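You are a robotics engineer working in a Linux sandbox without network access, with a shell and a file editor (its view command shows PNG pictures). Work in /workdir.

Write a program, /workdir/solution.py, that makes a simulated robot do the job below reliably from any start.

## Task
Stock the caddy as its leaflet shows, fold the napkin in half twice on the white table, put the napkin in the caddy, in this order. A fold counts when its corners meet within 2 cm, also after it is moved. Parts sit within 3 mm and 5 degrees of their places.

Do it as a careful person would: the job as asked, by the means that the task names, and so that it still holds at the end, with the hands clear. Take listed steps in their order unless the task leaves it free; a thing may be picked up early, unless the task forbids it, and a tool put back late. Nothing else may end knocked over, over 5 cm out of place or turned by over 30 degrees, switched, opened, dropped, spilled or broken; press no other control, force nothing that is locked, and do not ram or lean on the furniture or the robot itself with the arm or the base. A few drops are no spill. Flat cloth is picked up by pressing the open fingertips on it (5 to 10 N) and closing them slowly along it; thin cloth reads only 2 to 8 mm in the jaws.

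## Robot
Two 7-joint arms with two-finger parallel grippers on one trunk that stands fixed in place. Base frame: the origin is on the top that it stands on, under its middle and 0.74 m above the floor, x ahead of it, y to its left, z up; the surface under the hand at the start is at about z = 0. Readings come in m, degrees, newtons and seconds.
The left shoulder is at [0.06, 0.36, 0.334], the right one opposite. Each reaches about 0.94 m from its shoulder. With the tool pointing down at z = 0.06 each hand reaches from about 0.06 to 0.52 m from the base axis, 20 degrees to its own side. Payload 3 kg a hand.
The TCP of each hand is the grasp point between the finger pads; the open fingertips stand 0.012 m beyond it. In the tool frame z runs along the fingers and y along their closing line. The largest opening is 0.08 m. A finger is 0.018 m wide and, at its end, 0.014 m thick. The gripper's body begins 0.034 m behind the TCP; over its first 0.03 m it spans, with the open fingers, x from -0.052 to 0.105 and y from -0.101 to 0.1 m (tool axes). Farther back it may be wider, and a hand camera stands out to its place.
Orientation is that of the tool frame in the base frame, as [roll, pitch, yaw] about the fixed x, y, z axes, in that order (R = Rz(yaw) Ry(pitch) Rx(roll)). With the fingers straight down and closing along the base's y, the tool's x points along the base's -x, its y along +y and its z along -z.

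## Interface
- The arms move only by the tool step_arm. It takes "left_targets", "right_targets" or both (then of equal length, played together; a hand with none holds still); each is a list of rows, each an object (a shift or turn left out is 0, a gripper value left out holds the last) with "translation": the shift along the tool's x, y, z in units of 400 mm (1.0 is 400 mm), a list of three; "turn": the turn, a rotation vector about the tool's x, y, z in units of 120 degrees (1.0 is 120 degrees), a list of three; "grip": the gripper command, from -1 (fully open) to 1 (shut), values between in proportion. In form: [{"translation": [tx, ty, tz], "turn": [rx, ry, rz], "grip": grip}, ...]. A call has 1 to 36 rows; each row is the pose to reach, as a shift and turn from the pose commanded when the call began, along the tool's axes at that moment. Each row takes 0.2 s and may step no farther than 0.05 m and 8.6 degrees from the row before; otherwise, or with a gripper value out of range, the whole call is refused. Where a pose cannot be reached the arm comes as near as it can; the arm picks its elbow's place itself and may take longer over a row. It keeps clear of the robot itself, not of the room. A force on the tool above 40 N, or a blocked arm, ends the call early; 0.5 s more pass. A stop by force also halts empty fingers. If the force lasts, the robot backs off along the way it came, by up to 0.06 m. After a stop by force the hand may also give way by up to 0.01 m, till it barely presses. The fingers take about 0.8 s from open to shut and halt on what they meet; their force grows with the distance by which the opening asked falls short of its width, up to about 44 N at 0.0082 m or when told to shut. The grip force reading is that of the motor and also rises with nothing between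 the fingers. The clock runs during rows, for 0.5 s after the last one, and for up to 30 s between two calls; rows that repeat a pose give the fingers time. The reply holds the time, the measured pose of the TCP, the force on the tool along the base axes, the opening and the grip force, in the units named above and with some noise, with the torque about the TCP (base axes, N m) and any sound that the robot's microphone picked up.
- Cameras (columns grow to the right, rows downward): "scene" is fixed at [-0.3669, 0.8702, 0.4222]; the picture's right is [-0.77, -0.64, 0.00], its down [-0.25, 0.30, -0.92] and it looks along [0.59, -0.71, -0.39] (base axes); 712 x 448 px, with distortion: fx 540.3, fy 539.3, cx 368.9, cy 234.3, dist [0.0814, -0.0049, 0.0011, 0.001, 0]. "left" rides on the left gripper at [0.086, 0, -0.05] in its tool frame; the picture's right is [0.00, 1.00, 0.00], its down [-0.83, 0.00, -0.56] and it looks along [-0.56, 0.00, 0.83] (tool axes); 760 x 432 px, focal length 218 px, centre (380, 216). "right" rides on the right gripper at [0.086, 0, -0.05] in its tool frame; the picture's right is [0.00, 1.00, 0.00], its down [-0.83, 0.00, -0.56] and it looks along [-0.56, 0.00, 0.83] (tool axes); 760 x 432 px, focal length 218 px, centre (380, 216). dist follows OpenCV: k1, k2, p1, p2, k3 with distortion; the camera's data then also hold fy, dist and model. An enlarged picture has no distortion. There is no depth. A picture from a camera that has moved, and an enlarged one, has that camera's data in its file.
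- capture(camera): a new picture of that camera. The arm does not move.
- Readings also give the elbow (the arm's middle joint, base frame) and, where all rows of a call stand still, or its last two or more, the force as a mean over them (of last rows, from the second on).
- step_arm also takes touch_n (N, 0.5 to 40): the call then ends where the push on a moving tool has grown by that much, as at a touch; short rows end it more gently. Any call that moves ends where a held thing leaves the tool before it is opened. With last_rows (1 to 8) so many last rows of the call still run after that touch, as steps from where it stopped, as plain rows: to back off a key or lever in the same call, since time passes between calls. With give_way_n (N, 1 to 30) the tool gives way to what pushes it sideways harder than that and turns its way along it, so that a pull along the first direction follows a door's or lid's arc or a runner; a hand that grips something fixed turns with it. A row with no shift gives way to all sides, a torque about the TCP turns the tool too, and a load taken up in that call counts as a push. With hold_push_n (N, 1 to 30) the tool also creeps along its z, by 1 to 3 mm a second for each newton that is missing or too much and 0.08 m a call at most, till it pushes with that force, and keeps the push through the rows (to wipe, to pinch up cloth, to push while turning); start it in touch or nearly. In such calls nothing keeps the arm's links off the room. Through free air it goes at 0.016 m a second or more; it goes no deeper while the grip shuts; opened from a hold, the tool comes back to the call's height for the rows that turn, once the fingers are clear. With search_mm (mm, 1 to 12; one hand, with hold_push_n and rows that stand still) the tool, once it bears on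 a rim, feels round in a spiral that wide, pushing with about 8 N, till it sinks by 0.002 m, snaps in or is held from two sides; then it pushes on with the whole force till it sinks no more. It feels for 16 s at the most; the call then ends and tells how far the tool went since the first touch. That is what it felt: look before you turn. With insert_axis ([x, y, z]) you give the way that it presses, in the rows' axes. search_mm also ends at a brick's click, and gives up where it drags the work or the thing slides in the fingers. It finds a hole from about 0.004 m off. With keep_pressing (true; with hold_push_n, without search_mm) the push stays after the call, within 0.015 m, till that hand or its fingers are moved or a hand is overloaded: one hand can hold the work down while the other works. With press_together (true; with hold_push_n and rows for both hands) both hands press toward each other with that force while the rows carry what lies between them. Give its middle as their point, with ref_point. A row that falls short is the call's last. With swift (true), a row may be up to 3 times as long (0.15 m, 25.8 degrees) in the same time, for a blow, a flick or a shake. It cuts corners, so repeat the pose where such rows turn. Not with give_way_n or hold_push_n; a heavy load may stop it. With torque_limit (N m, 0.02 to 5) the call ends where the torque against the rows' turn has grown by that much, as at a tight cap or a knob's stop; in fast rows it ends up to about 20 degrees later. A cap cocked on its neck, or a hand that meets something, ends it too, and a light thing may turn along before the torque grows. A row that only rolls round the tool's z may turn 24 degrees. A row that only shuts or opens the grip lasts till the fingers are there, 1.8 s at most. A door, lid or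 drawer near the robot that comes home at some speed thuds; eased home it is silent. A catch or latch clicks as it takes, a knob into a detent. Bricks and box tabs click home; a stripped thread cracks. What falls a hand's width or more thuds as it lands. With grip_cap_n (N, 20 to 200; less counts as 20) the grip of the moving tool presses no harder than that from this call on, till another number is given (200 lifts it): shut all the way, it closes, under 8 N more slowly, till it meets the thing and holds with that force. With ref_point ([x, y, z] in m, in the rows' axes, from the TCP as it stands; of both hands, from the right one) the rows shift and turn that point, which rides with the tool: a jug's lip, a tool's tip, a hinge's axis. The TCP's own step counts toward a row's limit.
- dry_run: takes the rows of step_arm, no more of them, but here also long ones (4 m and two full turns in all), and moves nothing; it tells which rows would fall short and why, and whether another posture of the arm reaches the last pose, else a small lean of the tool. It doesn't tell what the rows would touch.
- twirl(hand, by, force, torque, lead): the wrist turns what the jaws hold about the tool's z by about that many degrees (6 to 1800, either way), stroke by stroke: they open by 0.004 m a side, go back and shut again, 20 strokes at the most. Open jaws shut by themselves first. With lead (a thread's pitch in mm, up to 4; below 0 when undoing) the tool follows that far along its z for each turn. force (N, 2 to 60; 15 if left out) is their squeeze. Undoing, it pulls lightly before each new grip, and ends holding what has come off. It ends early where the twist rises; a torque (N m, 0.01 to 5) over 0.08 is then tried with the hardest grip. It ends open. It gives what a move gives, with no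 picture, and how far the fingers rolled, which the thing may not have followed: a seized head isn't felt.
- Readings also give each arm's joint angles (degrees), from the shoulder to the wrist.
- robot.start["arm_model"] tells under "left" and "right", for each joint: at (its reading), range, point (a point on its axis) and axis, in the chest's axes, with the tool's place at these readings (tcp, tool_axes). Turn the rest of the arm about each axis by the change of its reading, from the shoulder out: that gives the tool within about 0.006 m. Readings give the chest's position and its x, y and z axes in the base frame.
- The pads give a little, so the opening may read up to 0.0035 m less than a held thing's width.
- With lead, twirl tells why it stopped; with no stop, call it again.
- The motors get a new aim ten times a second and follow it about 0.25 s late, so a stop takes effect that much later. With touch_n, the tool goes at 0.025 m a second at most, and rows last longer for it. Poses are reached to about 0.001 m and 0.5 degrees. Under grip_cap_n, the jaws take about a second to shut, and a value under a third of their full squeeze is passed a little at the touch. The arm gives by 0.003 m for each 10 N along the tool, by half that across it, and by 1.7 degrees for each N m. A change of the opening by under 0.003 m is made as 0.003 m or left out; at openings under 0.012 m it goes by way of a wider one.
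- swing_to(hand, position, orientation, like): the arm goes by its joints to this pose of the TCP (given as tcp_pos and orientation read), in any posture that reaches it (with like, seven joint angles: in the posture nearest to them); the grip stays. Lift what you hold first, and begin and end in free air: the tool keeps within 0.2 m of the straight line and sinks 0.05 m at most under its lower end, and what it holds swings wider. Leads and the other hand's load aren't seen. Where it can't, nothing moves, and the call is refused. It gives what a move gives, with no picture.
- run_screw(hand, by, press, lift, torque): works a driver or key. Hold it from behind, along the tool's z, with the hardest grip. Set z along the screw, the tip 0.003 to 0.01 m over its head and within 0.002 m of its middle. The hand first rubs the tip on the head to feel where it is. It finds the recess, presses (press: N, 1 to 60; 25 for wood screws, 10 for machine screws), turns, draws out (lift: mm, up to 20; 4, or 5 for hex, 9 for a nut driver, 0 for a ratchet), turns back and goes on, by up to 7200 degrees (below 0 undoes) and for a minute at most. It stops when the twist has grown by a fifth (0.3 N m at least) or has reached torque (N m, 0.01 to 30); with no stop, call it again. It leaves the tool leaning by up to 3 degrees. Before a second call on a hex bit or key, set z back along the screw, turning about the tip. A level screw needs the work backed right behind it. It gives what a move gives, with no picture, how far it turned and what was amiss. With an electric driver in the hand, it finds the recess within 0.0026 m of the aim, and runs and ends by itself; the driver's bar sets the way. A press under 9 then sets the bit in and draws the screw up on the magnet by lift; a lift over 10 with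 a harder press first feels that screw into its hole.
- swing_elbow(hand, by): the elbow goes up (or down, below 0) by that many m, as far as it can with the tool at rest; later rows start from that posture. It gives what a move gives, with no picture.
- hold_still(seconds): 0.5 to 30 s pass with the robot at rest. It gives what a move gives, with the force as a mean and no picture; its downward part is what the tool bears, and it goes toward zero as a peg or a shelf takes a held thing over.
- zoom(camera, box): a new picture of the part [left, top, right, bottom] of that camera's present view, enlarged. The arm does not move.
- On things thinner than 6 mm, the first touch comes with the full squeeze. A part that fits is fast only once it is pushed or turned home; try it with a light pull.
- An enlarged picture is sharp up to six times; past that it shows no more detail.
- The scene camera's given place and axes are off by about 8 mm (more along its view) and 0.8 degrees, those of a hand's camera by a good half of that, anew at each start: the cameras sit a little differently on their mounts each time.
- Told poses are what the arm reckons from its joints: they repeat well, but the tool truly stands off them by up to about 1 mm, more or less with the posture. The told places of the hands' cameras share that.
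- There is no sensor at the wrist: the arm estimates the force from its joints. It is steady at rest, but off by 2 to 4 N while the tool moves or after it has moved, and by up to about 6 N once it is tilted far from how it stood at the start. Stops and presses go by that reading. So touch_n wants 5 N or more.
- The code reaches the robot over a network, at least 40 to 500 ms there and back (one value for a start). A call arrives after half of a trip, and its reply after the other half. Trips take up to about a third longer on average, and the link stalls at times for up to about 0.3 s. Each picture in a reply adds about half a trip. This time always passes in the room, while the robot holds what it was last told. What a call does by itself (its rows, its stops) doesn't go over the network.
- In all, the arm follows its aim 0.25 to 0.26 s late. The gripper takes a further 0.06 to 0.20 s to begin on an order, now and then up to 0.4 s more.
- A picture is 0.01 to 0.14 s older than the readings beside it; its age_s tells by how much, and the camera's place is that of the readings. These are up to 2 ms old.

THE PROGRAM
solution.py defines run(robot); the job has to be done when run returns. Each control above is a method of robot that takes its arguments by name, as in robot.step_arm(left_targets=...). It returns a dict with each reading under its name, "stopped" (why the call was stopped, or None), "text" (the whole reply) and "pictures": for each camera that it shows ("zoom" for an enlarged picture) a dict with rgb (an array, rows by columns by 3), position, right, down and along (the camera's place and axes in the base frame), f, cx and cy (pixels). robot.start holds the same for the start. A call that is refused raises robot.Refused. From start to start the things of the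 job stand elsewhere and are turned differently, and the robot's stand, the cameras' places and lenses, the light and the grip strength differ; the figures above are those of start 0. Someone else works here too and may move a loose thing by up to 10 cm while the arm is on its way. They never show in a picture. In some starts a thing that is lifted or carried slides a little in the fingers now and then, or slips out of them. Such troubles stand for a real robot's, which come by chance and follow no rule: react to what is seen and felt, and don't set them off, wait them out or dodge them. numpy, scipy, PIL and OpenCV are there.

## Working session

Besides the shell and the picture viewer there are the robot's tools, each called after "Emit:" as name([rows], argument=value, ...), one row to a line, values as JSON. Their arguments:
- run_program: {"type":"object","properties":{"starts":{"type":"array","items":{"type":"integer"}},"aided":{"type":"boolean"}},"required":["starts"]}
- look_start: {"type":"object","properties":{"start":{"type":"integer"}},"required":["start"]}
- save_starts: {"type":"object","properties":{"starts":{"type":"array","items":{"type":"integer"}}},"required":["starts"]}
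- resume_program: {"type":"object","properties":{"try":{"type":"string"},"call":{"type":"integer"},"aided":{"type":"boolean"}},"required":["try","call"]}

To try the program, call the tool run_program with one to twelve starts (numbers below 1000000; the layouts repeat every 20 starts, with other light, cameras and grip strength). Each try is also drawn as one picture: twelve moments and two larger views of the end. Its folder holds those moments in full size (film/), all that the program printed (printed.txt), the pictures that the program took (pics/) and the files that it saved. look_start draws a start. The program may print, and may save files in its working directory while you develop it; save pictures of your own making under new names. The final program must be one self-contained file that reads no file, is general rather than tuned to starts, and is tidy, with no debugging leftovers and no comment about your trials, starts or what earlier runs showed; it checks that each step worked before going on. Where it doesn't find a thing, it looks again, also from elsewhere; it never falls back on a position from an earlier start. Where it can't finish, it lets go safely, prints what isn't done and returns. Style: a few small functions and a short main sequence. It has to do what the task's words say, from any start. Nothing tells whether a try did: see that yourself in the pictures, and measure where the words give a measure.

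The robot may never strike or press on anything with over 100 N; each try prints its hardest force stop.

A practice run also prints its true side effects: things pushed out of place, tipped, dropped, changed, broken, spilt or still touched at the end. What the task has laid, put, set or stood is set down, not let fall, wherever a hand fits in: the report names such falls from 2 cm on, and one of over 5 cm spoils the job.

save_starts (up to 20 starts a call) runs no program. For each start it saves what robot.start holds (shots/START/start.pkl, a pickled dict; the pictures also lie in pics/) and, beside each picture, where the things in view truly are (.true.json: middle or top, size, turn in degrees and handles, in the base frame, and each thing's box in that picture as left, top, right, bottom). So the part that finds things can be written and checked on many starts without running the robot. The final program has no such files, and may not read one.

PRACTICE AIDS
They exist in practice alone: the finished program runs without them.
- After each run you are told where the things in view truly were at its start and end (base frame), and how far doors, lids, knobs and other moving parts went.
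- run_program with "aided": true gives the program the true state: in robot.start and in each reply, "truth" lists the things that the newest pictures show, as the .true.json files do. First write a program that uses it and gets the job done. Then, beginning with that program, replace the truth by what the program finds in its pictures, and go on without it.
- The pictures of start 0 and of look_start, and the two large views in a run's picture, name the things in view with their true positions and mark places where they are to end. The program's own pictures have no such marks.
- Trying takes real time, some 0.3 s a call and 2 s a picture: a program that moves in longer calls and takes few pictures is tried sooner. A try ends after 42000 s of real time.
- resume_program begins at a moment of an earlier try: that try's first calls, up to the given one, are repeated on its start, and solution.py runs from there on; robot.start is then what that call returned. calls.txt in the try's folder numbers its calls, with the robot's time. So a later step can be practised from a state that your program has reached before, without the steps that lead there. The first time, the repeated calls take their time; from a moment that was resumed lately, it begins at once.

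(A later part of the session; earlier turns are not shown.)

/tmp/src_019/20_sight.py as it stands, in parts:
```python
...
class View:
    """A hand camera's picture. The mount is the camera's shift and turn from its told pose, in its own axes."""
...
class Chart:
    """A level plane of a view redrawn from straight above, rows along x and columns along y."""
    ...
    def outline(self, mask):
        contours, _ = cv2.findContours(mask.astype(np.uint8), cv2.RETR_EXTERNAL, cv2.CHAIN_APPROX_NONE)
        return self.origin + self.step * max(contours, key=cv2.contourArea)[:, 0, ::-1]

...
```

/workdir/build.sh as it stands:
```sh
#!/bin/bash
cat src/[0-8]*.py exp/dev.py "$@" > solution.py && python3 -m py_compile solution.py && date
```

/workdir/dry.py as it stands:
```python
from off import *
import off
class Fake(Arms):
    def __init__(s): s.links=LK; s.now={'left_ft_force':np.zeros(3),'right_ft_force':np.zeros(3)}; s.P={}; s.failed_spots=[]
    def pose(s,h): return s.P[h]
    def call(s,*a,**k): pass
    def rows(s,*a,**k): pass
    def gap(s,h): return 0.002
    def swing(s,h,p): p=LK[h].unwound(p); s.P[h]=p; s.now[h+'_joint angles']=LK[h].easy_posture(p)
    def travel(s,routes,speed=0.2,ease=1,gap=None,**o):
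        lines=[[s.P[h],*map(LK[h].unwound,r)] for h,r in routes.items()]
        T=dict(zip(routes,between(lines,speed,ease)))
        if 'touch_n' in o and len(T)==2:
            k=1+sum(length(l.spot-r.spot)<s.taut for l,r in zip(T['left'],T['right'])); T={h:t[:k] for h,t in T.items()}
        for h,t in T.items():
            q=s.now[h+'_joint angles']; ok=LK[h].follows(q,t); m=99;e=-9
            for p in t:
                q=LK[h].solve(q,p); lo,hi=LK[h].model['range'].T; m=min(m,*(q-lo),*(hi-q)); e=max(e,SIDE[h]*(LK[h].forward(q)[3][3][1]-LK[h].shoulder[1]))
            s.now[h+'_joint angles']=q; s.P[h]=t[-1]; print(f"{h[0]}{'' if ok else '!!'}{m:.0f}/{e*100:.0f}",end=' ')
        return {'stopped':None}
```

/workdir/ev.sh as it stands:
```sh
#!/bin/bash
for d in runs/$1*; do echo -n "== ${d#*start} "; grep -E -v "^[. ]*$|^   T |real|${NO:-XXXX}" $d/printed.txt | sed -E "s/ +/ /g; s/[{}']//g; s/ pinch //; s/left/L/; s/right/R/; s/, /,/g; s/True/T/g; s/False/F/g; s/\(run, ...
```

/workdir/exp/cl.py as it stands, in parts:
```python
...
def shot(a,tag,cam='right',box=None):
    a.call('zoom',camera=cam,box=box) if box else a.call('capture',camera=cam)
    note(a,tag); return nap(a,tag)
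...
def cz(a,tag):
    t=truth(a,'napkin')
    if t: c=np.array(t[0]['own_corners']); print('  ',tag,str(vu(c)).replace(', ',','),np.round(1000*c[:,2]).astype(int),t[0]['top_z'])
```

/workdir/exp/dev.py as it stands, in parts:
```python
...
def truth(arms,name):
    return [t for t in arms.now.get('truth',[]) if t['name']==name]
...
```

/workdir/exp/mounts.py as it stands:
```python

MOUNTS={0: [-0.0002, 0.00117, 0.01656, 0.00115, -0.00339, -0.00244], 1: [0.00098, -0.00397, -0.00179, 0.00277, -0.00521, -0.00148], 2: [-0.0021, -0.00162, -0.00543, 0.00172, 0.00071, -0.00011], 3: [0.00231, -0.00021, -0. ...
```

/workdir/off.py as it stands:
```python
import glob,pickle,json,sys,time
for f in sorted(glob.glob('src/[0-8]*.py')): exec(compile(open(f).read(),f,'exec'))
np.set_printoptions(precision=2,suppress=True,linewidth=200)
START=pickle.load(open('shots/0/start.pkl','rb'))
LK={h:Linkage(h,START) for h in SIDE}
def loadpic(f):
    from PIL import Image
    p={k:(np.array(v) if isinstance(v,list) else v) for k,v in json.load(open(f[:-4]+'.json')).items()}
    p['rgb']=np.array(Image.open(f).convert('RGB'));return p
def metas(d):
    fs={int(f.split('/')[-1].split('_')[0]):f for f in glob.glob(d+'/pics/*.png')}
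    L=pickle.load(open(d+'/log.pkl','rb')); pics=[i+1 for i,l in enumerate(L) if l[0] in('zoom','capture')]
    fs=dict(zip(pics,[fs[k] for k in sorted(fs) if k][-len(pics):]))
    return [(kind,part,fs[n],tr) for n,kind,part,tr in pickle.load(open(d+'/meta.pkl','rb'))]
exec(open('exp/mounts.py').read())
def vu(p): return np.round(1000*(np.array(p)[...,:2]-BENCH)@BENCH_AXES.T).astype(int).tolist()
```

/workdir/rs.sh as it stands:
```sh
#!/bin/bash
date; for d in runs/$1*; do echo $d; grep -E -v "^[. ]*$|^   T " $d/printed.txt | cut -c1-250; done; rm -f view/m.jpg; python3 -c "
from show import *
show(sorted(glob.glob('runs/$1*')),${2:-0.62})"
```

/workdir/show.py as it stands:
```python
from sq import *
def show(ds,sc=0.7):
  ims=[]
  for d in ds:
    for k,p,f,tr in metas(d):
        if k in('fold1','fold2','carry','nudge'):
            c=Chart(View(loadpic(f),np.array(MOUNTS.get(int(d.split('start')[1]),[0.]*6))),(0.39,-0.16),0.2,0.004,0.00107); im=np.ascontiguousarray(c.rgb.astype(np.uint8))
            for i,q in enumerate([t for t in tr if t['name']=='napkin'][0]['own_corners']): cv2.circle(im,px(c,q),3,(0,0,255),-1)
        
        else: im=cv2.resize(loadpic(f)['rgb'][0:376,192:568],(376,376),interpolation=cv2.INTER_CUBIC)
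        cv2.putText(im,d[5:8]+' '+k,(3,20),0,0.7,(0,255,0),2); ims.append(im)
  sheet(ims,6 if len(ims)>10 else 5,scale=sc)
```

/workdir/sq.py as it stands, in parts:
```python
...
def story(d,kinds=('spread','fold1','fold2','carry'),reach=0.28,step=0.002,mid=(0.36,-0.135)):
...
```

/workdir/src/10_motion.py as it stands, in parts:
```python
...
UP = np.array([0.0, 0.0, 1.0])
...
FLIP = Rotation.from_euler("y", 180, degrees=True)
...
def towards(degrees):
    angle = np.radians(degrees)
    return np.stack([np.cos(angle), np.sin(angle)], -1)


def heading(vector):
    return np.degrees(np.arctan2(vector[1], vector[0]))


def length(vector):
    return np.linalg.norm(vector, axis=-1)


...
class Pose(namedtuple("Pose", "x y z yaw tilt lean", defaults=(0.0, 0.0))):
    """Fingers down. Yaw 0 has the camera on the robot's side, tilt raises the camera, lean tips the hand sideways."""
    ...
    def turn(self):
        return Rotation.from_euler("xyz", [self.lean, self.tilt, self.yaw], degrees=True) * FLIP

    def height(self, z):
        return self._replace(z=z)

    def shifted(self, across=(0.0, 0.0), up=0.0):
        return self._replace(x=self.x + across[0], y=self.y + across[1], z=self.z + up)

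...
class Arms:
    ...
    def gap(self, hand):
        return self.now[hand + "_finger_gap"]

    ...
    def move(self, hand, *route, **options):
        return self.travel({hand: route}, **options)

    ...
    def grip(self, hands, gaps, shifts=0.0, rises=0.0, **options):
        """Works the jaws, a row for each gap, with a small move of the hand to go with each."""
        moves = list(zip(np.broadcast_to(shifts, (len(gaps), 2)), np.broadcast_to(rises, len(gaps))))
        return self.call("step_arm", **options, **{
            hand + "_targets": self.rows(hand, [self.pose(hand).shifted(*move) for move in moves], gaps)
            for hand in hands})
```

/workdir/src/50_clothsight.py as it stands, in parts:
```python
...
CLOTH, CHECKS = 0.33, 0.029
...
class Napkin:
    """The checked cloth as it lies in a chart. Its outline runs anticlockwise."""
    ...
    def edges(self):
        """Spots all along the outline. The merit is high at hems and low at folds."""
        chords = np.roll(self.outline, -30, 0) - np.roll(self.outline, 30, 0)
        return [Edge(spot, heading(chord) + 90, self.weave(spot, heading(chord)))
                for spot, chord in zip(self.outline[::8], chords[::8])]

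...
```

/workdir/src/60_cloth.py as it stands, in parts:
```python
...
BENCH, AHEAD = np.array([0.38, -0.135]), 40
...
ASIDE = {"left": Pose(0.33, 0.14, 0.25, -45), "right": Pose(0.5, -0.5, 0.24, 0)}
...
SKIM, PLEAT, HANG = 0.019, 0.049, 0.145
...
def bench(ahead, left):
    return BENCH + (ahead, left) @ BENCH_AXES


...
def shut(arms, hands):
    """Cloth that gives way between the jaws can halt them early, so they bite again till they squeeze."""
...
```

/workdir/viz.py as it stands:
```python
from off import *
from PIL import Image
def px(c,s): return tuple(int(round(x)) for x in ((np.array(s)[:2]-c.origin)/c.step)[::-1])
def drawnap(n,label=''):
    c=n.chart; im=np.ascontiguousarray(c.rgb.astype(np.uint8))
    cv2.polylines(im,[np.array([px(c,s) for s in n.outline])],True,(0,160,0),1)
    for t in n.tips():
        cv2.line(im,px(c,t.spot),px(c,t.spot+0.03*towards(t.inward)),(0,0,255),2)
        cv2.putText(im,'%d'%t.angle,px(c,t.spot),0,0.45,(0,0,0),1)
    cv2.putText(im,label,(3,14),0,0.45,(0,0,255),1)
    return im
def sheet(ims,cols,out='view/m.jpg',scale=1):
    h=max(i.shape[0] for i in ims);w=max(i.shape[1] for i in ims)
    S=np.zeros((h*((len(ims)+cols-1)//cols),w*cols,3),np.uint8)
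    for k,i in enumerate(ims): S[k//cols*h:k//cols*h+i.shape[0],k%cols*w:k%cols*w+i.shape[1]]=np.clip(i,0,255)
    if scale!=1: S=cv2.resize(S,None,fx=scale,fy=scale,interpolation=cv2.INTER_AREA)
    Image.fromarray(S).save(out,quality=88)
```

View /workdir/view/m.jpg

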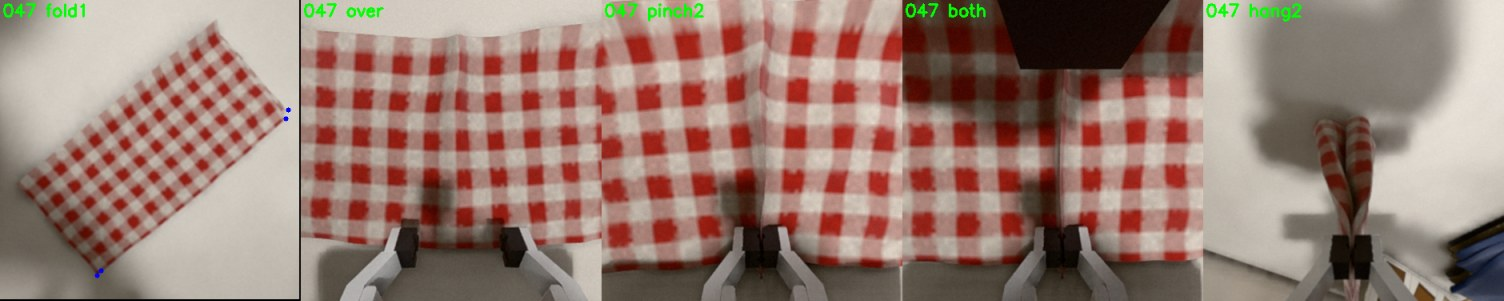

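```bash
cd /workdir; cp exp/v.py exp/v_fold2.py; cat > exp/v.py <<'EOF'
def lay(a,p):
    c=np.array(truth(a,'napkin')[0]['own_corners']); u=np.round(1000*(c[:,:2]-p.spot)@towards(p.yaw+90)).astype(int)
    return f"top {u[0]},{u[1]} bot {u[3]},{u[2]} h{round(1000*truth(a,'napkin')[0]['top_z'])}"
def stroke(a,p,widths,push):
    a.move('left',p.height(SKIM+abs(p.tilt)/10000))
    g=[widths[0]]*5
    for w in widths[1:]: g+=[*np.linspace(g[-1],w,int(abs(g[-1]-w)/0.0036)+2)[1:]]
    r=a.grip(['left'],g,hold_push_n=push,insert_axis=p.turn.inv().apply(-UP).tolist())
    if r['stopped']: print('   stop',r['stopped'][:60],a.gap('left'))
def main(a):
    global CAP,DRY
    CAP=1000; a.call('capture',camera='right'); a.swing('right',ASIDE['right'])
    for k,(kind,off) in enumerate([('pre',0),('scrub',0),('pre',0.003),('pre',-0.003),('scrub',0.003),('pre',0)]):
        c=np.array(truth(a,'napkin')[0]['own_corners'])[:,:2]
        b=heading(c[1]+c[2]-c[0]-c[3])-90; al,lf=towards(b+np.array([0,90]))
        if not k: ref=bench(0.061,-0.02)
        p=Pose(*(ref+((c.mean(0)-ref)@lf+off)*lf),0.035,b,33)
        if not k: a.swing('left',p.height(0.13))
        a.move('left',p,gap=0.08 if kind=='pre' else 0.052); s=[lay(a,p)]
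        if kind=='pre':
            stroke(a,p,(0.08,0.048,0.07),8); s.append(lay(a,p))
            a.grip(['left'],[0.07,0.07,0.044],rises=0.009)
            stroke(a,p,(0.044,0.013),12)
        else: stroke(a,p,(0.052,0.022,0.05,0.013),14)
        s.append(lay(a,p)); g=a.gap('left')
        a.grip(['left'],[g,g,g/2,0],rises=0.005); shut(a,['left']); s.append(lay(a,p))
        shot(a,'p%d'%k,'left')
        q=a.pose('left'); a.move('left',q.shifted(up=0.025)); s.append(lay(a,p)); a.move('left',q.shifted(up=0.003))
        a.grip(['left'],[0.02])
        stroke(a,p,(0.02,0.08),8); a.move('left',p); 
        print(kind,off,' | '.join(s))
    a.move('left',p.height(0.12)); shot(a,'end','left'); cz(a,'end')
EOF
./build.sh exp/mounts.py exp/cl.py exp/v.py
```

```text
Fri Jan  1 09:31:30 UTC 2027
```

Emit:
resume_program(try="038_start1", call=79, aided=true)

```text
start 1: the program ran to its end; ended at 383 s after 97 calls; force stops 0; side effects: none; picture: runs/048_start1/film.png
truly, at the start (base frame, m): white salt shaker middle [0.402, -0.447, 0.04], turned 90.0 degrees; black pepper shaker middle [0.402, -0.52, 0.04], turned 90.0 degrees; hot sauce bottle middle [0.402, -0.593, 0.064], turned -90.0 degrees; honey pot middle [0.328, -0.56, 0.031], turned 90.0 degrees; honey pot lid middle [0.328, -0.48, 0.021], turned 90.0 degrees; steel shaker cap middle [0.254, -0.447, 0.014], turned 90.0 degrees; steel shaker cap middle [0.254, -0.52, 0.014], turned 90.0 degrees; black sauce cap middle [0.254, -0.593, 0.015], turned 90.0 degrees; napkin middle [0.411, -0.239, 0.024], its own corners [[0.364, -0.354, 0.004], [0.411, -0.261, 0.001], [0.502, -0.132, 0.001], [0.342, -0.228, 0.006]], 22% lying open; white table top [0.365, -0.085, 0.0], turned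 -90.0 degrees; caddy top [0.328, -0.52, 0.006], turned -90.0 degrees; wooden table caddy middle [0.357, -0.52, 0.011], turned -90.0 degrees; leaflet middle [0.632, 0.268, 0.133], turned -95.0 degrees
truly, at the end (base frame, m): white salt shaker middle [0.402, -0.447, 0.04], turned 90.0 degrees; black pepper shaker middle [0.402, -0.52, 0.04], turned 90.0 degrees; hot sauce bottle middle [0.402, -0.593, 0.064], turned -90.0 degrees; honey pot middle [0.328, -0.56, 0.031], turned 90.0 degrees; honey pot lid middle [0.328, -0.48, 0.021], turned 90.0 degrees; steel shaker cap middle [0.254, -0.447, 0.014], turned 90.0 degrees; steel shaker cap middle [0.254, -0.52, 0.014], turned 90.0 degrees; black sauce cap middle [0.254, -0.593, 0.015], turned 90.0 degrees; napkin middle [0.402, -0.111, 0.002], its own corners [[0.57, -0.183, 0.001], [0.37, 0.05, 0.004], [0.352, 0.065, 0.001], [0.563, -0.172, 0.001]], 50% lying open; white table top [0.365, -0.085, 0.0], turned -90.0 degrees; caddy top [0.328, -0.52, 0.006], turned -90.0 degrees; wooden table caddy middle [0.357, -0.52, 0.011], turned -90.0 degrees; leaflet middle [0.632, 0.268, 0.133], turned -95.0 degrees
```

```bash
cd /workdir && ./rs.sh 048 0.7
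```

```text
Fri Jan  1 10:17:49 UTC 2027
runs/048_start1
   pinch ('left', [61, -20], 40, 33, 0.0024, 24) 192
pre 0 top -169,160 bot -160,169 h17 | top -162,151 bot -154,159 h18 | top -147,131 bot -145,142 h18 | top -146,133 bot -143,143 h20 | top -143,133 bot -140,144 h43
   stop stopped in row 33 (left hand): the held thing left the tool; 0.0117
   reshut [('left', 0.0027, 3.5)]
   pinch ('left', [62, -20], 39, 33, 0.0024, 24) 221
scrub 0 top -159,152 bot -153,159 h16 | top -142,138 bot -136,147 h26 | top -132,136 bot -136,147 h29 | top -129,128 bot -134,146 h52
   reshut [('left', 0.0042, 7.5)]
   reshut [('left', 0.0039, 8.8)]
   reshut [('left', 0.0033, 5.4)]
   pinch ('left', [61, -11], 41, 33, 0.003, 6) 267
pre 0.003 top -163,145 bot -156,162 h16 | top -159,141 bot -151,156 h23 | top -148,120 bot -140,138 h22 | top -146,105 bot -140,141 h31 | top -141,98 bot -136,136 h54
   pinch ('left', [61, -19], 42, 33, 0.0027, 24) 294
pre -0.003 top -158,147 bot -151,174 h19 | top -151,140 bot -145,164 h19 | top -137,124 bot -131,147 h24 | top -128,121 bot -125,139 h26 | top -122,121 bot -119,139 h44
   stop stopped in row 33 (left hand): the held thing left the tool; 0.0111
   pinch ('left', [61, -6], 42, 33, 0.0021, 24) 320
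scrub 0.003 top -163,140 bot -146,157 h19 | top -150,129 bot -134,150 h28 | top -149,130 bot -133,151 h26 | top -142,123 bot -130,148 h51
   stop stopped in row 14 (left hand): the held thing left the tool; 0.0117
   reshut [('left', 0.0024, 3.1)]
   reshut [('left', 0.0024, 3.4)]
   reshut [('left', 0.0027, 3.6)]
   pinch ('left', [61, -3], 43, 33, 0.0024, 7) 371
pre 0 top -160,141 bot -146,166 h20 | top -155,137 bot -140,160 h22 | top -145,125 bot -132,147 h25 | top -147,126 bot -134,149 h27 | top -142,122 bot -130,147 h52
   end [[115,-159],[111,148],[107,171],[116,-146]] [1 4 1 1] 0.018
real 2702.5466170310974 10:16:55
```

```bash
cd /workdir; python3 - <<'EOF'
import pickle
L=pickle.load(open('runs/048_start1/log.pkl','rb'))
for i,(n,kw,now) in enumerate(L):
    if 210<now['time_s']<223 or 242<now['time_s']<271 or 343<now['time_s']<360:
        r=kw.get('left_targets') or []
        print(i+1,round(now['time_s']-L[i-1][2]['time_s'],1),len(r),[round(40*(1-x['grip']),1) for x in r if 'grip' in x][-4:],now['left_finger_gap'],now['left_grasp_force'],now['left_tcp_pos'][2],now['left_ft_force'][2],' | '.join(l for l in now['text'].split('\n') if not l.startswith(('time_s','left','right','chest')))[:160])
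EOF
```

```text
20 8.0 33 [23.1, 19.7, 16.4, 13.0] 0.0117 0.2 0.0177 0.1 stopped in row 33 (left hand): the held thing left the tool; the commanded pose is now the measured one
21 6.6 4 [11.7, 11.7, 5.8, 0.0] 0.0027 3.5 0.022 -1.9 
22 1.0 1 [10.7] 0.0108 0.0 0.022 -2.1 
23 1.1 1 [0.0] 0.0024 24.1 0.0221 -1.8 
24 0.0 0 [] 0.0024 24.1 0.0221 -1.8 taken
25 1.2 1 [] 0.0024 23.4 0.047 0.2 
26 0.8 1 [] 0.0024 23.3 0.0249 -0.9 
36 4.2 14 [23.3, 19.9, 16.4, 13.0] 0.0141 5.0 0.0166 10.2 
37 1.8 4 [14.1, 14.1, 7.1, 0.0] 0.0042 7.5 0.0182 2.6 
38 1.1 1 [12.2] 0.012 0.1 0.0167 1.6 
39 5.6 1 [0.0] 0.0039 8.8 0.0171 2.1 
40 1.9 1 [11.9] 0.0114 0.0 0.0178 -1.5 
41 5.7 1 [0.0] 0.0033 5.4 0.0179 -1.0 
42 1.0 1 [11.3] 0.0111 0.0 0.0179 -1.4 
43 5.7 1 [0.0] 0.003 6.0 0.0179 -1.4 
44 0.0 0 [] 0.003 6.0 0.0179 -1.4 taken
45 1.1 1 [] 0.003 6.4 0.0413 -1.1 
46 0.8 1 [] 0.003 6.6 0.0211 -0.1 
47 1.2 1 [20.0] 0.0201 0.1 0.0208 0.2 
81 4.3 14 [23.3, 19.9, 16.4, 13.0] 0.0117 0.3 0.0169 0.2 stopped in row 14 (left hand): the held thing left the tool; the commanded pose is now the measured one
82 6.5 4 [11.7, 11.7, 5.8, 0.0] 0.0024 3.1 0.0213 -0.8 
83 1.1 1 [10.4] 0.0105 0.0 0.0212 -1.0 
84 5.6 1 [0.0] 0.0024 3.4 0.0212 -1.0 
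85 1.1 1 [10.4] 0.0105 0.1 0.0212 -1.1 
```

```bash
cd /workdir; cat sq.py; X=2500 NO='search|sighted|lowered|shaker|bottle|pot|cap |MOUNT' ./ev.sh 038_start[159] | cut -c1-2500
```

```text
from viz import *
def seq(d,kinds=None,sel=slice(None),reach=0.3,step=0.002,mid=(0.38,-0.135)):
    ims=[]
    for k,p,f,tr in [m for m in metas(d) if m[0]!='survey' and (kinds is None or m[0] in kinds)][sel]:
        v=View(loadpic(f),np.zeros(6)); c=Chart(v,mid,reach,0.002,step)
        im=np.ascontiguousarray(c.rgb.astype(np.uint8))
        for t in [t for t in tr or [] if t['name']=='napkin']:
            for i,q in enumerate(t['own_corners']):
                cv2.circle(im,px(c,q),3,(0,0,255),1); cv2.putText(im,str(i),px(c,q),0,0.45,(0,0,255),1)
        cv2.putText(im,d.split('_')[-1]+' '+f.split('/')[-1][:3]+' '+k,(3,12),0,0.4,(0,255,0),1); ims.append(im)
    return ims
def drawg(im,c,g,col):
    if g is None: return
    a,b=towards(g.yaw+90)*0.03,towards(g.yaw+180)*0.025
    cv2.line(im,px(c,g.spot-a),px(c,g.spot+a),col,5); cv2.line(im,px(c,g.spot),px(c,g.spot+b),col,2)
def napof(d,i,s=None):
    k,p,f,tr=[m for m in metas(d) if m[0]!='survey'][i]
    return Napkin(Chart(View(loadpic(f),np.array(MOUNTS.get(int(d.split('start')[1]),[0]*6),float)),BENCH,0.3,0.002))
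def pinches(d):
    L=pickle.load(open(d+'/log.pkl','rb')); out=[]
    for i,(n,kw,now) in enumerate(L):
        if n=='step_arm' and kw.get('hold_push_n')==8:
            b=L[i-1][2]
            for h in SIDE:
                if h+'_targets' in kw:
                    yaw=(Rotation.from_euler('xyz',b[h+'_orientation'],degrees=True)*FLIP).as_euler('xyz',degrees=True)[2]
                    out.append((i,h,Pose(*b[h+'_tcp_pos'],yaw),now[h+'_finger_gap']))
    return out
def story(d,kinds=('spread','fold1','fold2','carry'),reach=0.28,step=0.002,mid=(0.36,-0.135)):
    M=[m for m in pickle.load(open(d+'/meta.pkl','rb'))]; ms=[(a[0],)+b for a,b in zip(M,metas(d)) if b[0] in kinds]; P=pinches(d); ims=[]
    for j,(n,k,p,f,tr) in enumerate(ms):
        c=Chart(View(loadpic(f),np.array(MOUNTS.get(int(d.split('start')[1]),[0]*6),float)),mid,reach,0.002,step)
        im=np.ascontiguousarray(c.rgb.astype(np.uint8)); nx=ms[j+1][0] if j+1<len(ms) else 1e9
        for i,h,g,gap in P:
            if n<=i<nx:
                a=towards(g.yaw+90)*0.03; cv2.line(im,px(c,g.spot-a),px(c,g.spot+a),(0,200,0) if gap>0.0011 else (0,0,0),3)
        for t in [t for t in tr or [] if t['name']=='napkin']:
            for i,q in enumerate(t['own_corners']):
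                cv2.circle(im,px(c,q),3,(0,0,255),-1); cv2.putText(im,str(i),px(c,q),0,0.55,(0,0,255),2)
        cv2.putText(im,d.split('start')[-1]+' '+k,(3,16),0,0.6,(0,0,0),2); ims.append(im)
    return ims
== 1  A0.21;(L,[51,-68],-155,0,0.0021) 18 ;(R,[37,-17],81,0,0.003) 45 ;(R,[58,-72],54,0,0.0021) 61 ; taut 0.385 [-4,5]; A0.52;(R,[-22,-234],-75,0,0.0024) (L,[80,-4],-75,0,0.0021) 92 ; taut 0.288 [-3,4]; shape [235,319,278,316] [1,4,6,6] 14 dg -17; A0.75;(R,[50,-177],-60,0,0.0021) (L,[102,104],-60,0,0.0021) 122 ; taut 0.301 [-3,4]; shape [297,332,293,330] [1,5,5,1] 6 dg 5; FLAT skew -0.6;(R,[-14,-182],-54,0,0.0021) (L,[-1,121],-53,0,0.0021) 154 ; GAPS 1 03: 8,12: 11; shape [164,335,164,337] [1,2,10,1] 7 dg -9;(R,[-65,-19],40,26,0.0048) 186 ;(L,[59,-20],40,33,0.0045) 207 ; R 0.0021; GAPS 2 01: 2,02: 112,12: 110; shape [169,232,264,201] [2,9,62,15] 51 dg 73; A0.37;(L,[58,-104],-177,0,0.0024) 252 ;! napkin cannot be pinched where it lies; A0.35;(L,[56,42],-113,0,0.0021) 290 ;(R,[27,1],78,1,0.0024) 315 ; taut 0.325 [-2,2]; A0.36;(L,[-38,51],-98,0,0.0021) 348 ;(R,[78,-2],16,0,0.0024) 373 ; taut 0.278 [-3,4]; A0.35;EXC RuntimeError(cap) [(main,1087),(spread,934),(shake_out,880),(pinch,766),(grip,217),(_dbg,1005)];

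== 12  A0.22;(L,[51,-69],-155,0,0.0019) 215 ;(R,[16,30],82,6,0.002) 241 ; taut 0.294 [-3,2]; shape [277,312,257,301] [8,32,2,5] 36 dg 18; A0.75;(R,[60,-177],-55,0,0.002) (L,[86,101],-55,0,0.002) 272 ; taut 0.317 [-4,3]; shape [230,312,290,334] [0,7,5,4] 14 dg -22; A0.77;(R,[70,-169],-59,0,0.002) (L,[115,116],-59,0,0.002) 303 ; taut 0.302 [-3,2]; shape [300,334,296,329] [2,11,1,0] 8 dg 7; FLAT skew -0.4;(R,[0,-177],-52,0,0.002) (L,[3,126],-51,0,0.002) 332 ; GAPS 1 03: 4,12: 9; shape [163,333,165,335] [0,8,4,2] 6 dg -6;(R,[-67,-20],39,26,0.002) 360 ;(L,[57,-22],39,33,0.002) 374 ; R 0.0026; GAPS 2 01: 9,02: 76,03: 87,12: 84,13: 96,23: 28; shape [164,196,192,195] [3,5,31,26] 30 dg 42; A0.29;(L,[56,-110],-175,0,0.0024) 414 ;(R,[104,8],-29,0,0.0024) 440 ; taut 0.295 [0,-1]; A0.71;(L,[-24,180],-104,1,0.002) 468 ;(R,[120,-40],18,0,0.002) 494 ; taut 0.367 [-5,4]; A0.37;(L,[-104,-44],-41,0,0.0036) 526 ;(R,[59,-6],83,0,0.0054) 556 ;! napkin cannot be pinched where it lies; A0.26;(L,[104,32],8,0,0.002) 580 ;(R,[62,9],60,0,0.002) 603 ; taut 0.337 [-3,3]; A0.33;(L,[-54,77],-91,0,0.002) 636 ;EXC RuntimeError(cap) [(main,1087),(spread,934),(shake_out,881),(draw_out,856),(move,196),(travel,186),(_dbg,1005)];

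== 13  A0.21;(L,[50,-65],-155,0,0.002) 245 ;(R,[98,-25],27,0,0.0021) 274 ; taut 0.351 [-3,5]; A0.57;(R,[44,-258],-54,0,0.002) (L,[69,-20],-54,0,0.002) 307 ; taut 0.264 [-1,5]; shape [295,323,257,325] [5,6,3,5] 9 dg -38; A0.82;(R,[105,-167],-46,0,0.002) (L,[81,115],-46,0,0.0021) 340 ; taut 0.298 [-3,4]; shape [284,326,280,329] [1,4,21,2] 18 dg 8; A0.85;(R,[123,-160],-47,0,0.002) (L,[111,106],-47,0,0.0018) 372 ; taut 0.276 [-4,3]; shape [296,330,297,333] [1,3,5,2] 8 dg -13; FLAT skew 1.8;(R,[-6,-167],-47,0,0.002) (L,[-9,136],-48,0,0.002) 404 ; GAPS 1 03: 11,12: 9; shape [164,342,165,334] [1,1,3,2] 7 dg -6;(R,[-72,-19],40,28,0.0022) 433 ;(L,[52,-20],40,33,0.0018) 448 ; R 0.0025; GAPS 2 01: 32,02: 76,03: 82,12: 89,13: 100,23: 20; shape [160,183,201,203] [1,2,19,33] 27 dg 44; A0.30;(L,[57,-109],178,0,0.0015) 497 ;(R,[16,30],-18,7,0.002) 524 ; taut 0.319 [-4,5]; A0.39;(L,[12,-95],-22,0,0.002) 556 ;! napkin cannot be pinched where it lies; A0.24;(L,[66,62],-40,0,0.0022) 593 ;! napkin cannot be pinched where it lies; A0.31;(L,[51,83],-113,0,0.002) 629 ;EXC RuntimeError(cap) [(main,1087),(spread,934),(shake_out,883),(see_napkin,1099),(see_napkin,709),(look,1060),(look,297),(_dbg,1005)];

== 14 ! R arm cannot make a move safely;! R arm cannot make a move safely;! R arm cannot make a move safely;! R arm cannot make a move safely;EXC Trouble(the R arm cannot make a move safely) [(main,1083),(stock_caddy,605),(place,576),(lower_into_place,562),(settle,201),(move,196),(travel,184)];

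== 5  A0.21;(L,[50,-67],-155,0,0.002) 20 ;(R,[54,-74],61,0,0.002) 45 ; taut 0.438 [-6,4]; A0.32;(L,[28,-38],19,0,0.002) 78 ;(R,[50,15],-16,0,0.0016) 102 ; taut 0.373 [-6,4]; A0.45;(L,[46,-17],-141,0,0.0022) 136 ;! napkin cannot be pinched where it lies; A0.22;(L,[68,219],-47,15,0.0029) 170 ;! napkin cannot be pinched where it lies; A0.21;(L,[61,193],-28,9,0.0031) 209 ;! napkin cannot be pinched where it lies; A0.23;(L,[30,102],-146,0,0.002) 242 ;! napkin cannot be pinched where it lies; A0.35;(L,[96,95],157,0,0.0027) 280 ;! napkin cannot be pinched where it lies; A0.23;EXC RuntimeError(no spread) [(main,1087),(spread,924)];

== 9  A0.21;(L,[55,-82],-19,0,0.0018) 18 ;(R,[95,7],149,0,0.002) 42 ; taut 0.310 [-5,7]; A0.66;(L,[64,-170],-134,0,0.002) 76 ;TROUBLE aended early: stopped in row 6 (R hand): the force on the tool passed its limit at 57 N (the readings are from after the stop);! L arm cannot make a move safely;! L arm cannot make a move safely;EXC Trouble(the L arm cannot make a move safely) [(main,1097),(let_go,839),(move,196),(travel,184)];
```

```bash
cd /workdir && rm -f view/m.jpg; python3 - <<'EOF'
from sq import *
R=[story('runs/038_start5',step=0.0025)[:8],story('runs/038_start12',step=0.0025)[6:14],story('runs/038_start1',step=0.0025)[7:15],story('runs/038_start13',step=0.0025)[:5]+story('runs/038_start9',step=0.0025)[:3]]
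R=[r+[r[0]*0]*(8-len(r)) for r in R]
cv2.imwrite('view/m.jpg',np.vstack([np.hstack(r) for r in R])[...,::-1])
EOF
```

```text
(no output)
```

View /workdir/view/m.jpg

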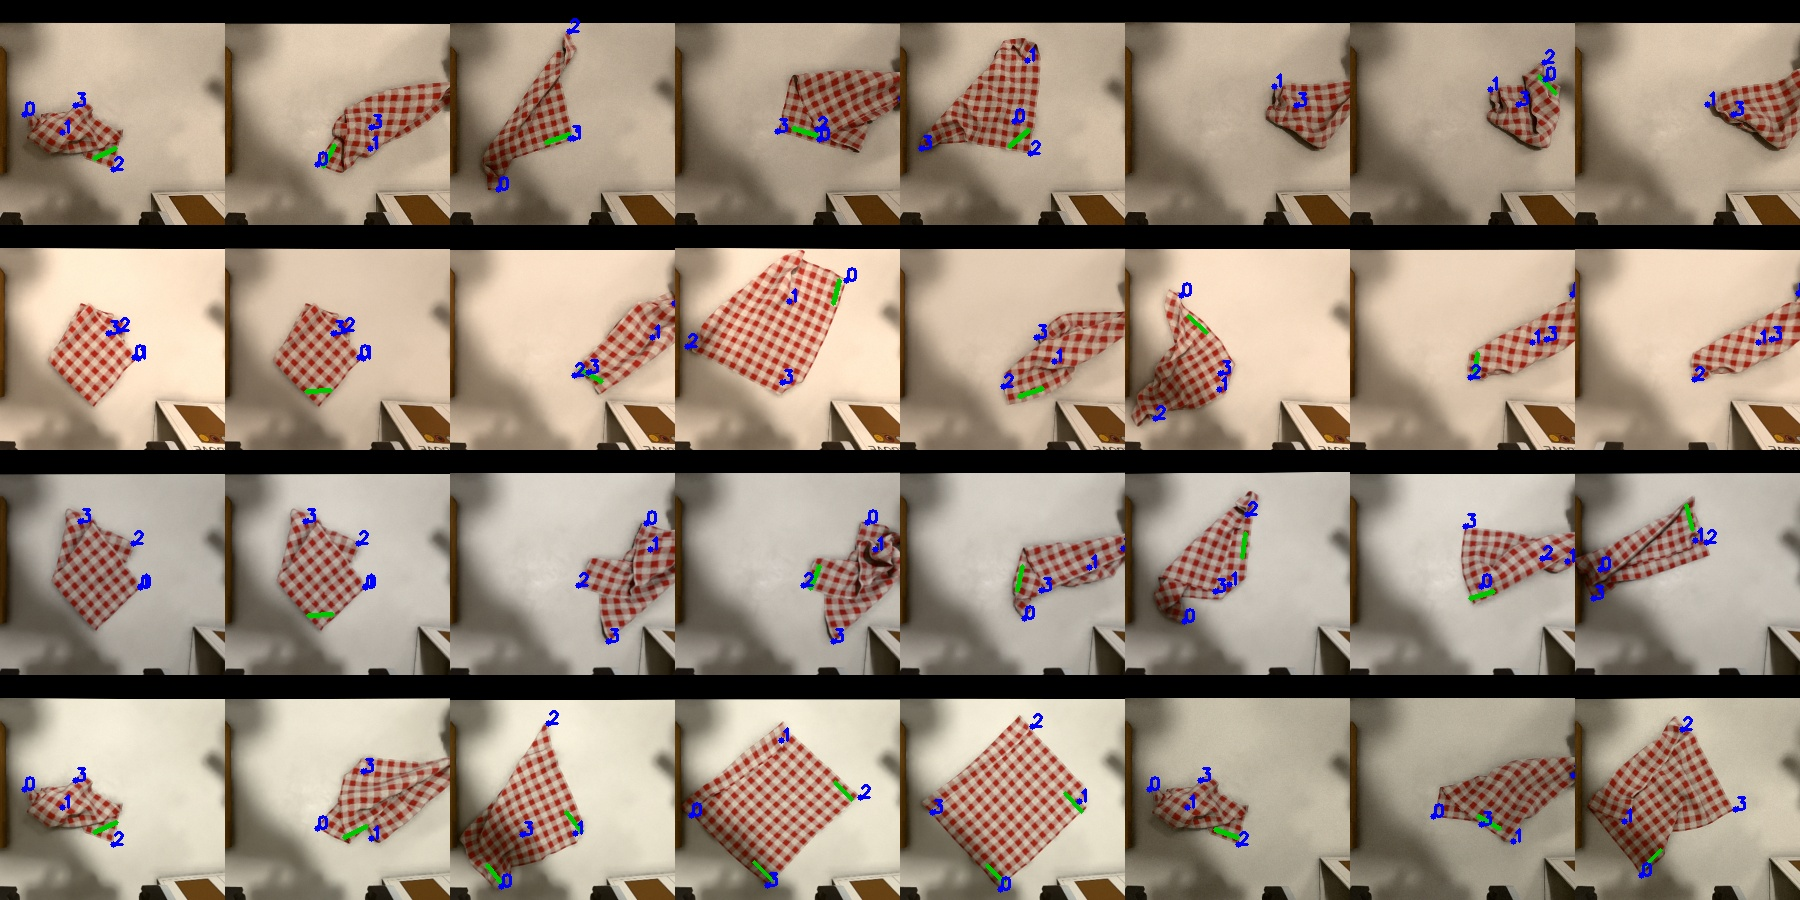

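```bash
cd /workdir
rm -f view/m.jpg; cat > cones.py <<'EOF'
from sq import *
def cones():
    out=[]
    for d in sorted(glob.glob('runs/0*')):
        if int(d[5:8]) not in (21,34,35,38,39,40) and int(d[5:8])<49: continue
        try: L=pickle.load(open(d+'/log.pkl','rb')); M=pickle.load(open(d+'/meta.pkl','rb'))
        except Exception: continue
        ms=[(a[0],)+b for a,b in zip(M,metas(d)) if b[0]!='survey' and 'zoom' in b[2]]
        mt=np.array(MOUNTS.get(int(d.split('start')[1]),[0]*6),float)
        for j,(n,k,p,f,tr) in enumerate(ms):
            now=L[n-1][2]
            if now['left_finger_gap']<0.013 and now['left_tcp_pos'][2]<0.13 and now['left_tcp_pos'][1]>0.08:
                try: nap=Napkin(Chart(View(loadpic(f),mt),BENCH,0.3,0.002))
                except Trouble: continue
                taut=[length(np.array(l[2]['left_tcp_pos'])-l[2]['right_tcp_pos']) for l in L[n:ms[j+1][0] if j+1<len(ms) else None] if l[1].get('touch_n')==7]
                A=None
                if taut and j+1<len(ms):
                    try: A=Napkin(Chart(View(loadpic(ms[j+1][3]),mt),BENCH,0.3,0.002)).area/CLOTH**2
                    except Trouble: pass
                out.append(dict(d=d[5:],nap=nap,held=np.array(now['left_tcp_pos'][:2]),gap=now['left_finger_gap'],tr=tr,taut=taut[:1],A=A))
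    return out
EOF
python3 - <<'EOF'
from cones import *
from dry import Fake
C=cones(); ims=[]
for c in C:
    n=c['nap']; ch=n.chart; im=np.ascontiguousarray(ch.rgb.astype(np.uint8)); D=length(n.outline-c['held']); tip=n.outline[D.argmax()]
    for e in n.edges():
        if length(e.spot-c['held'])>0.22 and e.merit>0.2: cv2.circle(im,px(ch,e.spot),5,(0,220,0) if e.merit>0.35 else (250,220,0),-1)
    for r in (260,): cv2.circle(im,px(ch,c['held']),r,(0,0,0),1)
    cv2.circle(im,px(ch,tip),70,(0,0,0),1)
    for t in [t for t in c['tr'] or [] if t['name']=='napkin']:
        for i,q in enumerate(t['own_corners']): cv2.circle(im,px(ch,q),6,(0,0,255),-1)
    im=cv2.resize(im[120:520,120:600],None,fx=0.45,fy=0.45,interpolation=cv2.INTER_AREA)
    cv2.putText(im,f"{c['d'].replace('start','')} L{D.max():.2f} g{1000*c['gap']:.1f}",(2,12),0,0.42,(0,0,0),1)
    if c['taut']: cv2.putText(im,f"t{c['taut'][0]:.2f} A{c['A'] or 0:.2f}",(2,26),0,0.42,(0,0,200),1)
    ims.append(im)
ims+=[ims[0]*0]*(-len(ims)%9)
cv2.imwrite('view/m.jpg',np.vstack([np.hstack(ims[i:i+9]) for i in range(0,len(ims),9)])[...,::-1]); print(len(C))
EOF
```

```text
95
```

View /workdir/view/m.jpg

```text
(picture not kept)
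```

```bash
cd /workdir; python3 - <<'EOF'
from off import *
for d,h,k in(('038_start14','right',24),('038_start9','left',5),('038_start9','right',4)):
    L=pickle.load(open(f'runs/{d}/log.pkl','rb'))
    for n,kw,now in L[-k:][:10]:
        lean,tilt,yaw=(Rotation.from_euler('xyz',now[h+'_orientation'],degrees=True)*FLIP).as_euler('xyz',degrees=True)
        print(n[:5],now[h+'_tcp_pos'],np.round([yaw,tilt,lean]),now[h+'_joint angles'])
    print()
print(LK['left'].model['range'])
EOF
sed -n 60,110p src/35_partsight.py
```

```text
zoom [0.3727, -0.5181, 0.21] [138.   0.   0.] [-10.8, -24.1, -17.8, 162.8, -11.3, 40.8, -156.7]
step_ [0.3723, -0.5163, 0.2106] [49. -0.  0.] [-25.7, -23.5, -1.0, 163.1, -0.4, 40.4, -75.0]
zoom [0.3723, -0.5163, 0.2106] [49. -0.  0.] [-25.7, -23.5, -1.0, 163.1, -0.4, 40.4, -75.0]
step_ [0.3729, -0.5165, 0.2091] [-41.   0.   0.] [-41.0, -24.0, 16.1, 163.0, 10.3, 40.5, 7.4]
zoom [0.3729, -0.5165, 0.2091] [-41.   0.   0.] [-41.0, -24.0, 16.1, 163.0, 10.3, 40.5, 7.4]
step_ [0.3724, -0.5172, 0.2103] [-132.   -0.    0.] [-56.9, -27.1, 33.7, 162.3, 21.7, 42.8, 89.0]
zoom [0.3724, -0.5172, 0.2103] [-132.   -0.    0.] [-56.9, -27.1, 33.7, 162.3, 21.7, 42.8, 89.0]
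step_ [0.4753, -0.4909, 0.2105] [-121.    0.   -0.] [-58.5, -10.6, 41.7, 147.8, 11.3, 40.8, 94.6]
zoom [0.4753, -0.4909, 0.2105] [-121.    0.   -0.] [-58.5, -10.6, 41.7, 147.8, 11.3, 40.8, 94.6]
step_ [0.4751, -0.4909, 0.2002] [-121.    0.   -0.] [-58.8, -9.0, 42.1, 148.3, 10.1, 38.9, 95.5]

step_ [0.3107, 0.1592, 0.0712] [-70.   0.   0.] [47.1, 2.5, -8.1, 169.2, 0.3, 8.5, -31.0]
step_ [0.3105, 0.0494, 0.0595] [-70.   0.   0.] [54.2, 12.6, -2.6, 155.1, 1.3, 12.5, -19.4]
step_ [0.3108, 0.0497, 0.0644] [-70.   0.   0.] [54.1, 11.6, -2.6, 155.3, 1.2, 13.2, -19.3]
step_ [0.3109, 0.0498, 0.0643] [-70.   0.   0.] [54.1, 11.6, -2.6, 155.3, 1.2, 13.2, -19.3]
step_ [0.3102, 0.0501, 0.1497] [-70.   0.   0.] [53.7, -4.8, -2.7, 156.5, -1.0, 28.5, -17.8]

step_ [0.3243, -0.1217, 0.0161] [39. 18.  0.] [26.7, 20.5, 12.7, 149.6, -8.8, 28.5, 9.0]
step_ [0.3243, -0.1217, 0.0161] [39. 18.  0.] [26.7, 20.5, 12.7, 149.6, -8.8, 28.5, 9.0]
step_ [0.324, -0.1217, 0.0497] [39. 18.  0.] [25.1, 14.0, 15.1, 151.2, -5.6, 33.2, 6.7]
step_ [0.3241, -0.1222, 0.1502] [39. 18.  0.] [24.1, -4.2, 17.7, 151.8, 2.9, 49.9, 0.7]

[[-164.  164.]
 [ -99.   99.]
 [-164.  164.]
 [   6.  174.]
 [-164.  164.]
 [ -33.  179.]
 [-209.  119.]]
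        weights = np.clip(np.array([[score for _, score in row] for row in found]) / 0.2 - 1, 0.01, 1)[..., None]

        def misses(guess):
            spots = guess[6:].reshape(-1, 2)
            for view in views:
                view.remount(guess[:6])
            seen = np.array([view.spots(row, heights) for view, row in zip(views, pixels)])
            row_length = length(spots[0] - spots[3]) - length(HOLES[0] - HOLES[3])
            return np.r_[(weights * (seen - spots)).ravel(), row_length, 0.05 * guess[:6]]

        guess = least_squares(misses, np.r_[mount, feet[:, :2].ravel()], loss="soft_l1", f_scale=0.0003).x
        misses(guess)
        mount, feet = guess[:6], np.c_[guess[6:].reshape(-1, 2), feet[:, 2]]
    return mount, feet


def find_caddy(arms):
    for y in (-0.42, -0.2, -0.5):
        arms.move("right", Pose(0.46, y, 0.3, 0, 30))
        caddy = rough_caddy(View(arms.call("capture", camera="right")["pictures"]["right"], arms.mount))
        if caddy:
            return caddy
    raise Trouble("the caddy is not in sight")


def survey(arms, placed, loose):
    """Turns the wrist above the caddy and gives the caddy's pose and the feet of the loose parts."""
    caddy = find_caddy(arms)
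    spot, views = caddy.spot((0.015, 0)), []
    for height, reach, turns in ((0.21, 0.19, (120, 30, -60, -150)), (0.26, 0.3, (-110, -20, 70, 150))):
        for turn in turns:
            arms.move("right", Pose(*spot, height, arms.links["right"].middle_yaw(spot) + turn))
            views.append(look(arms, caddy.spot(), reach, CADDY_TOP))
        marks, feet = map(list, zip(*(caddy.uppermost(hole, placed) for hole in range(4))))
        for part in loose:
            foot = search(views, part.mark, at(caddy.spot(), TRAY_FLOOR), reach + 0.03, feet)
            if foot is None and part == PARTS[len(placed)]:
                foot = search(views, part.mark, caddy.seat(part), 0.012, [])
            if foot is None:
                break
            marks.append(part.mark)
            feet.append(foot if caddy.beyond(foot[:2]) < 0 else at(foot, 0))
        else:
            arms.mount, feet = align(views, marks, np.array(feet), arms.mount)
            caddy = Caddy(*feet[:4, :2].mean(0), heading(feet[0] - feet[3]) - 90)
            return Caddy(*caddy.spot(-HOLES.mean(0)), caddy.angle), dict(zip(loose, feet[4:]))
    raise Trouble(f"the {part.name} is nowhere to be seen standing")
```

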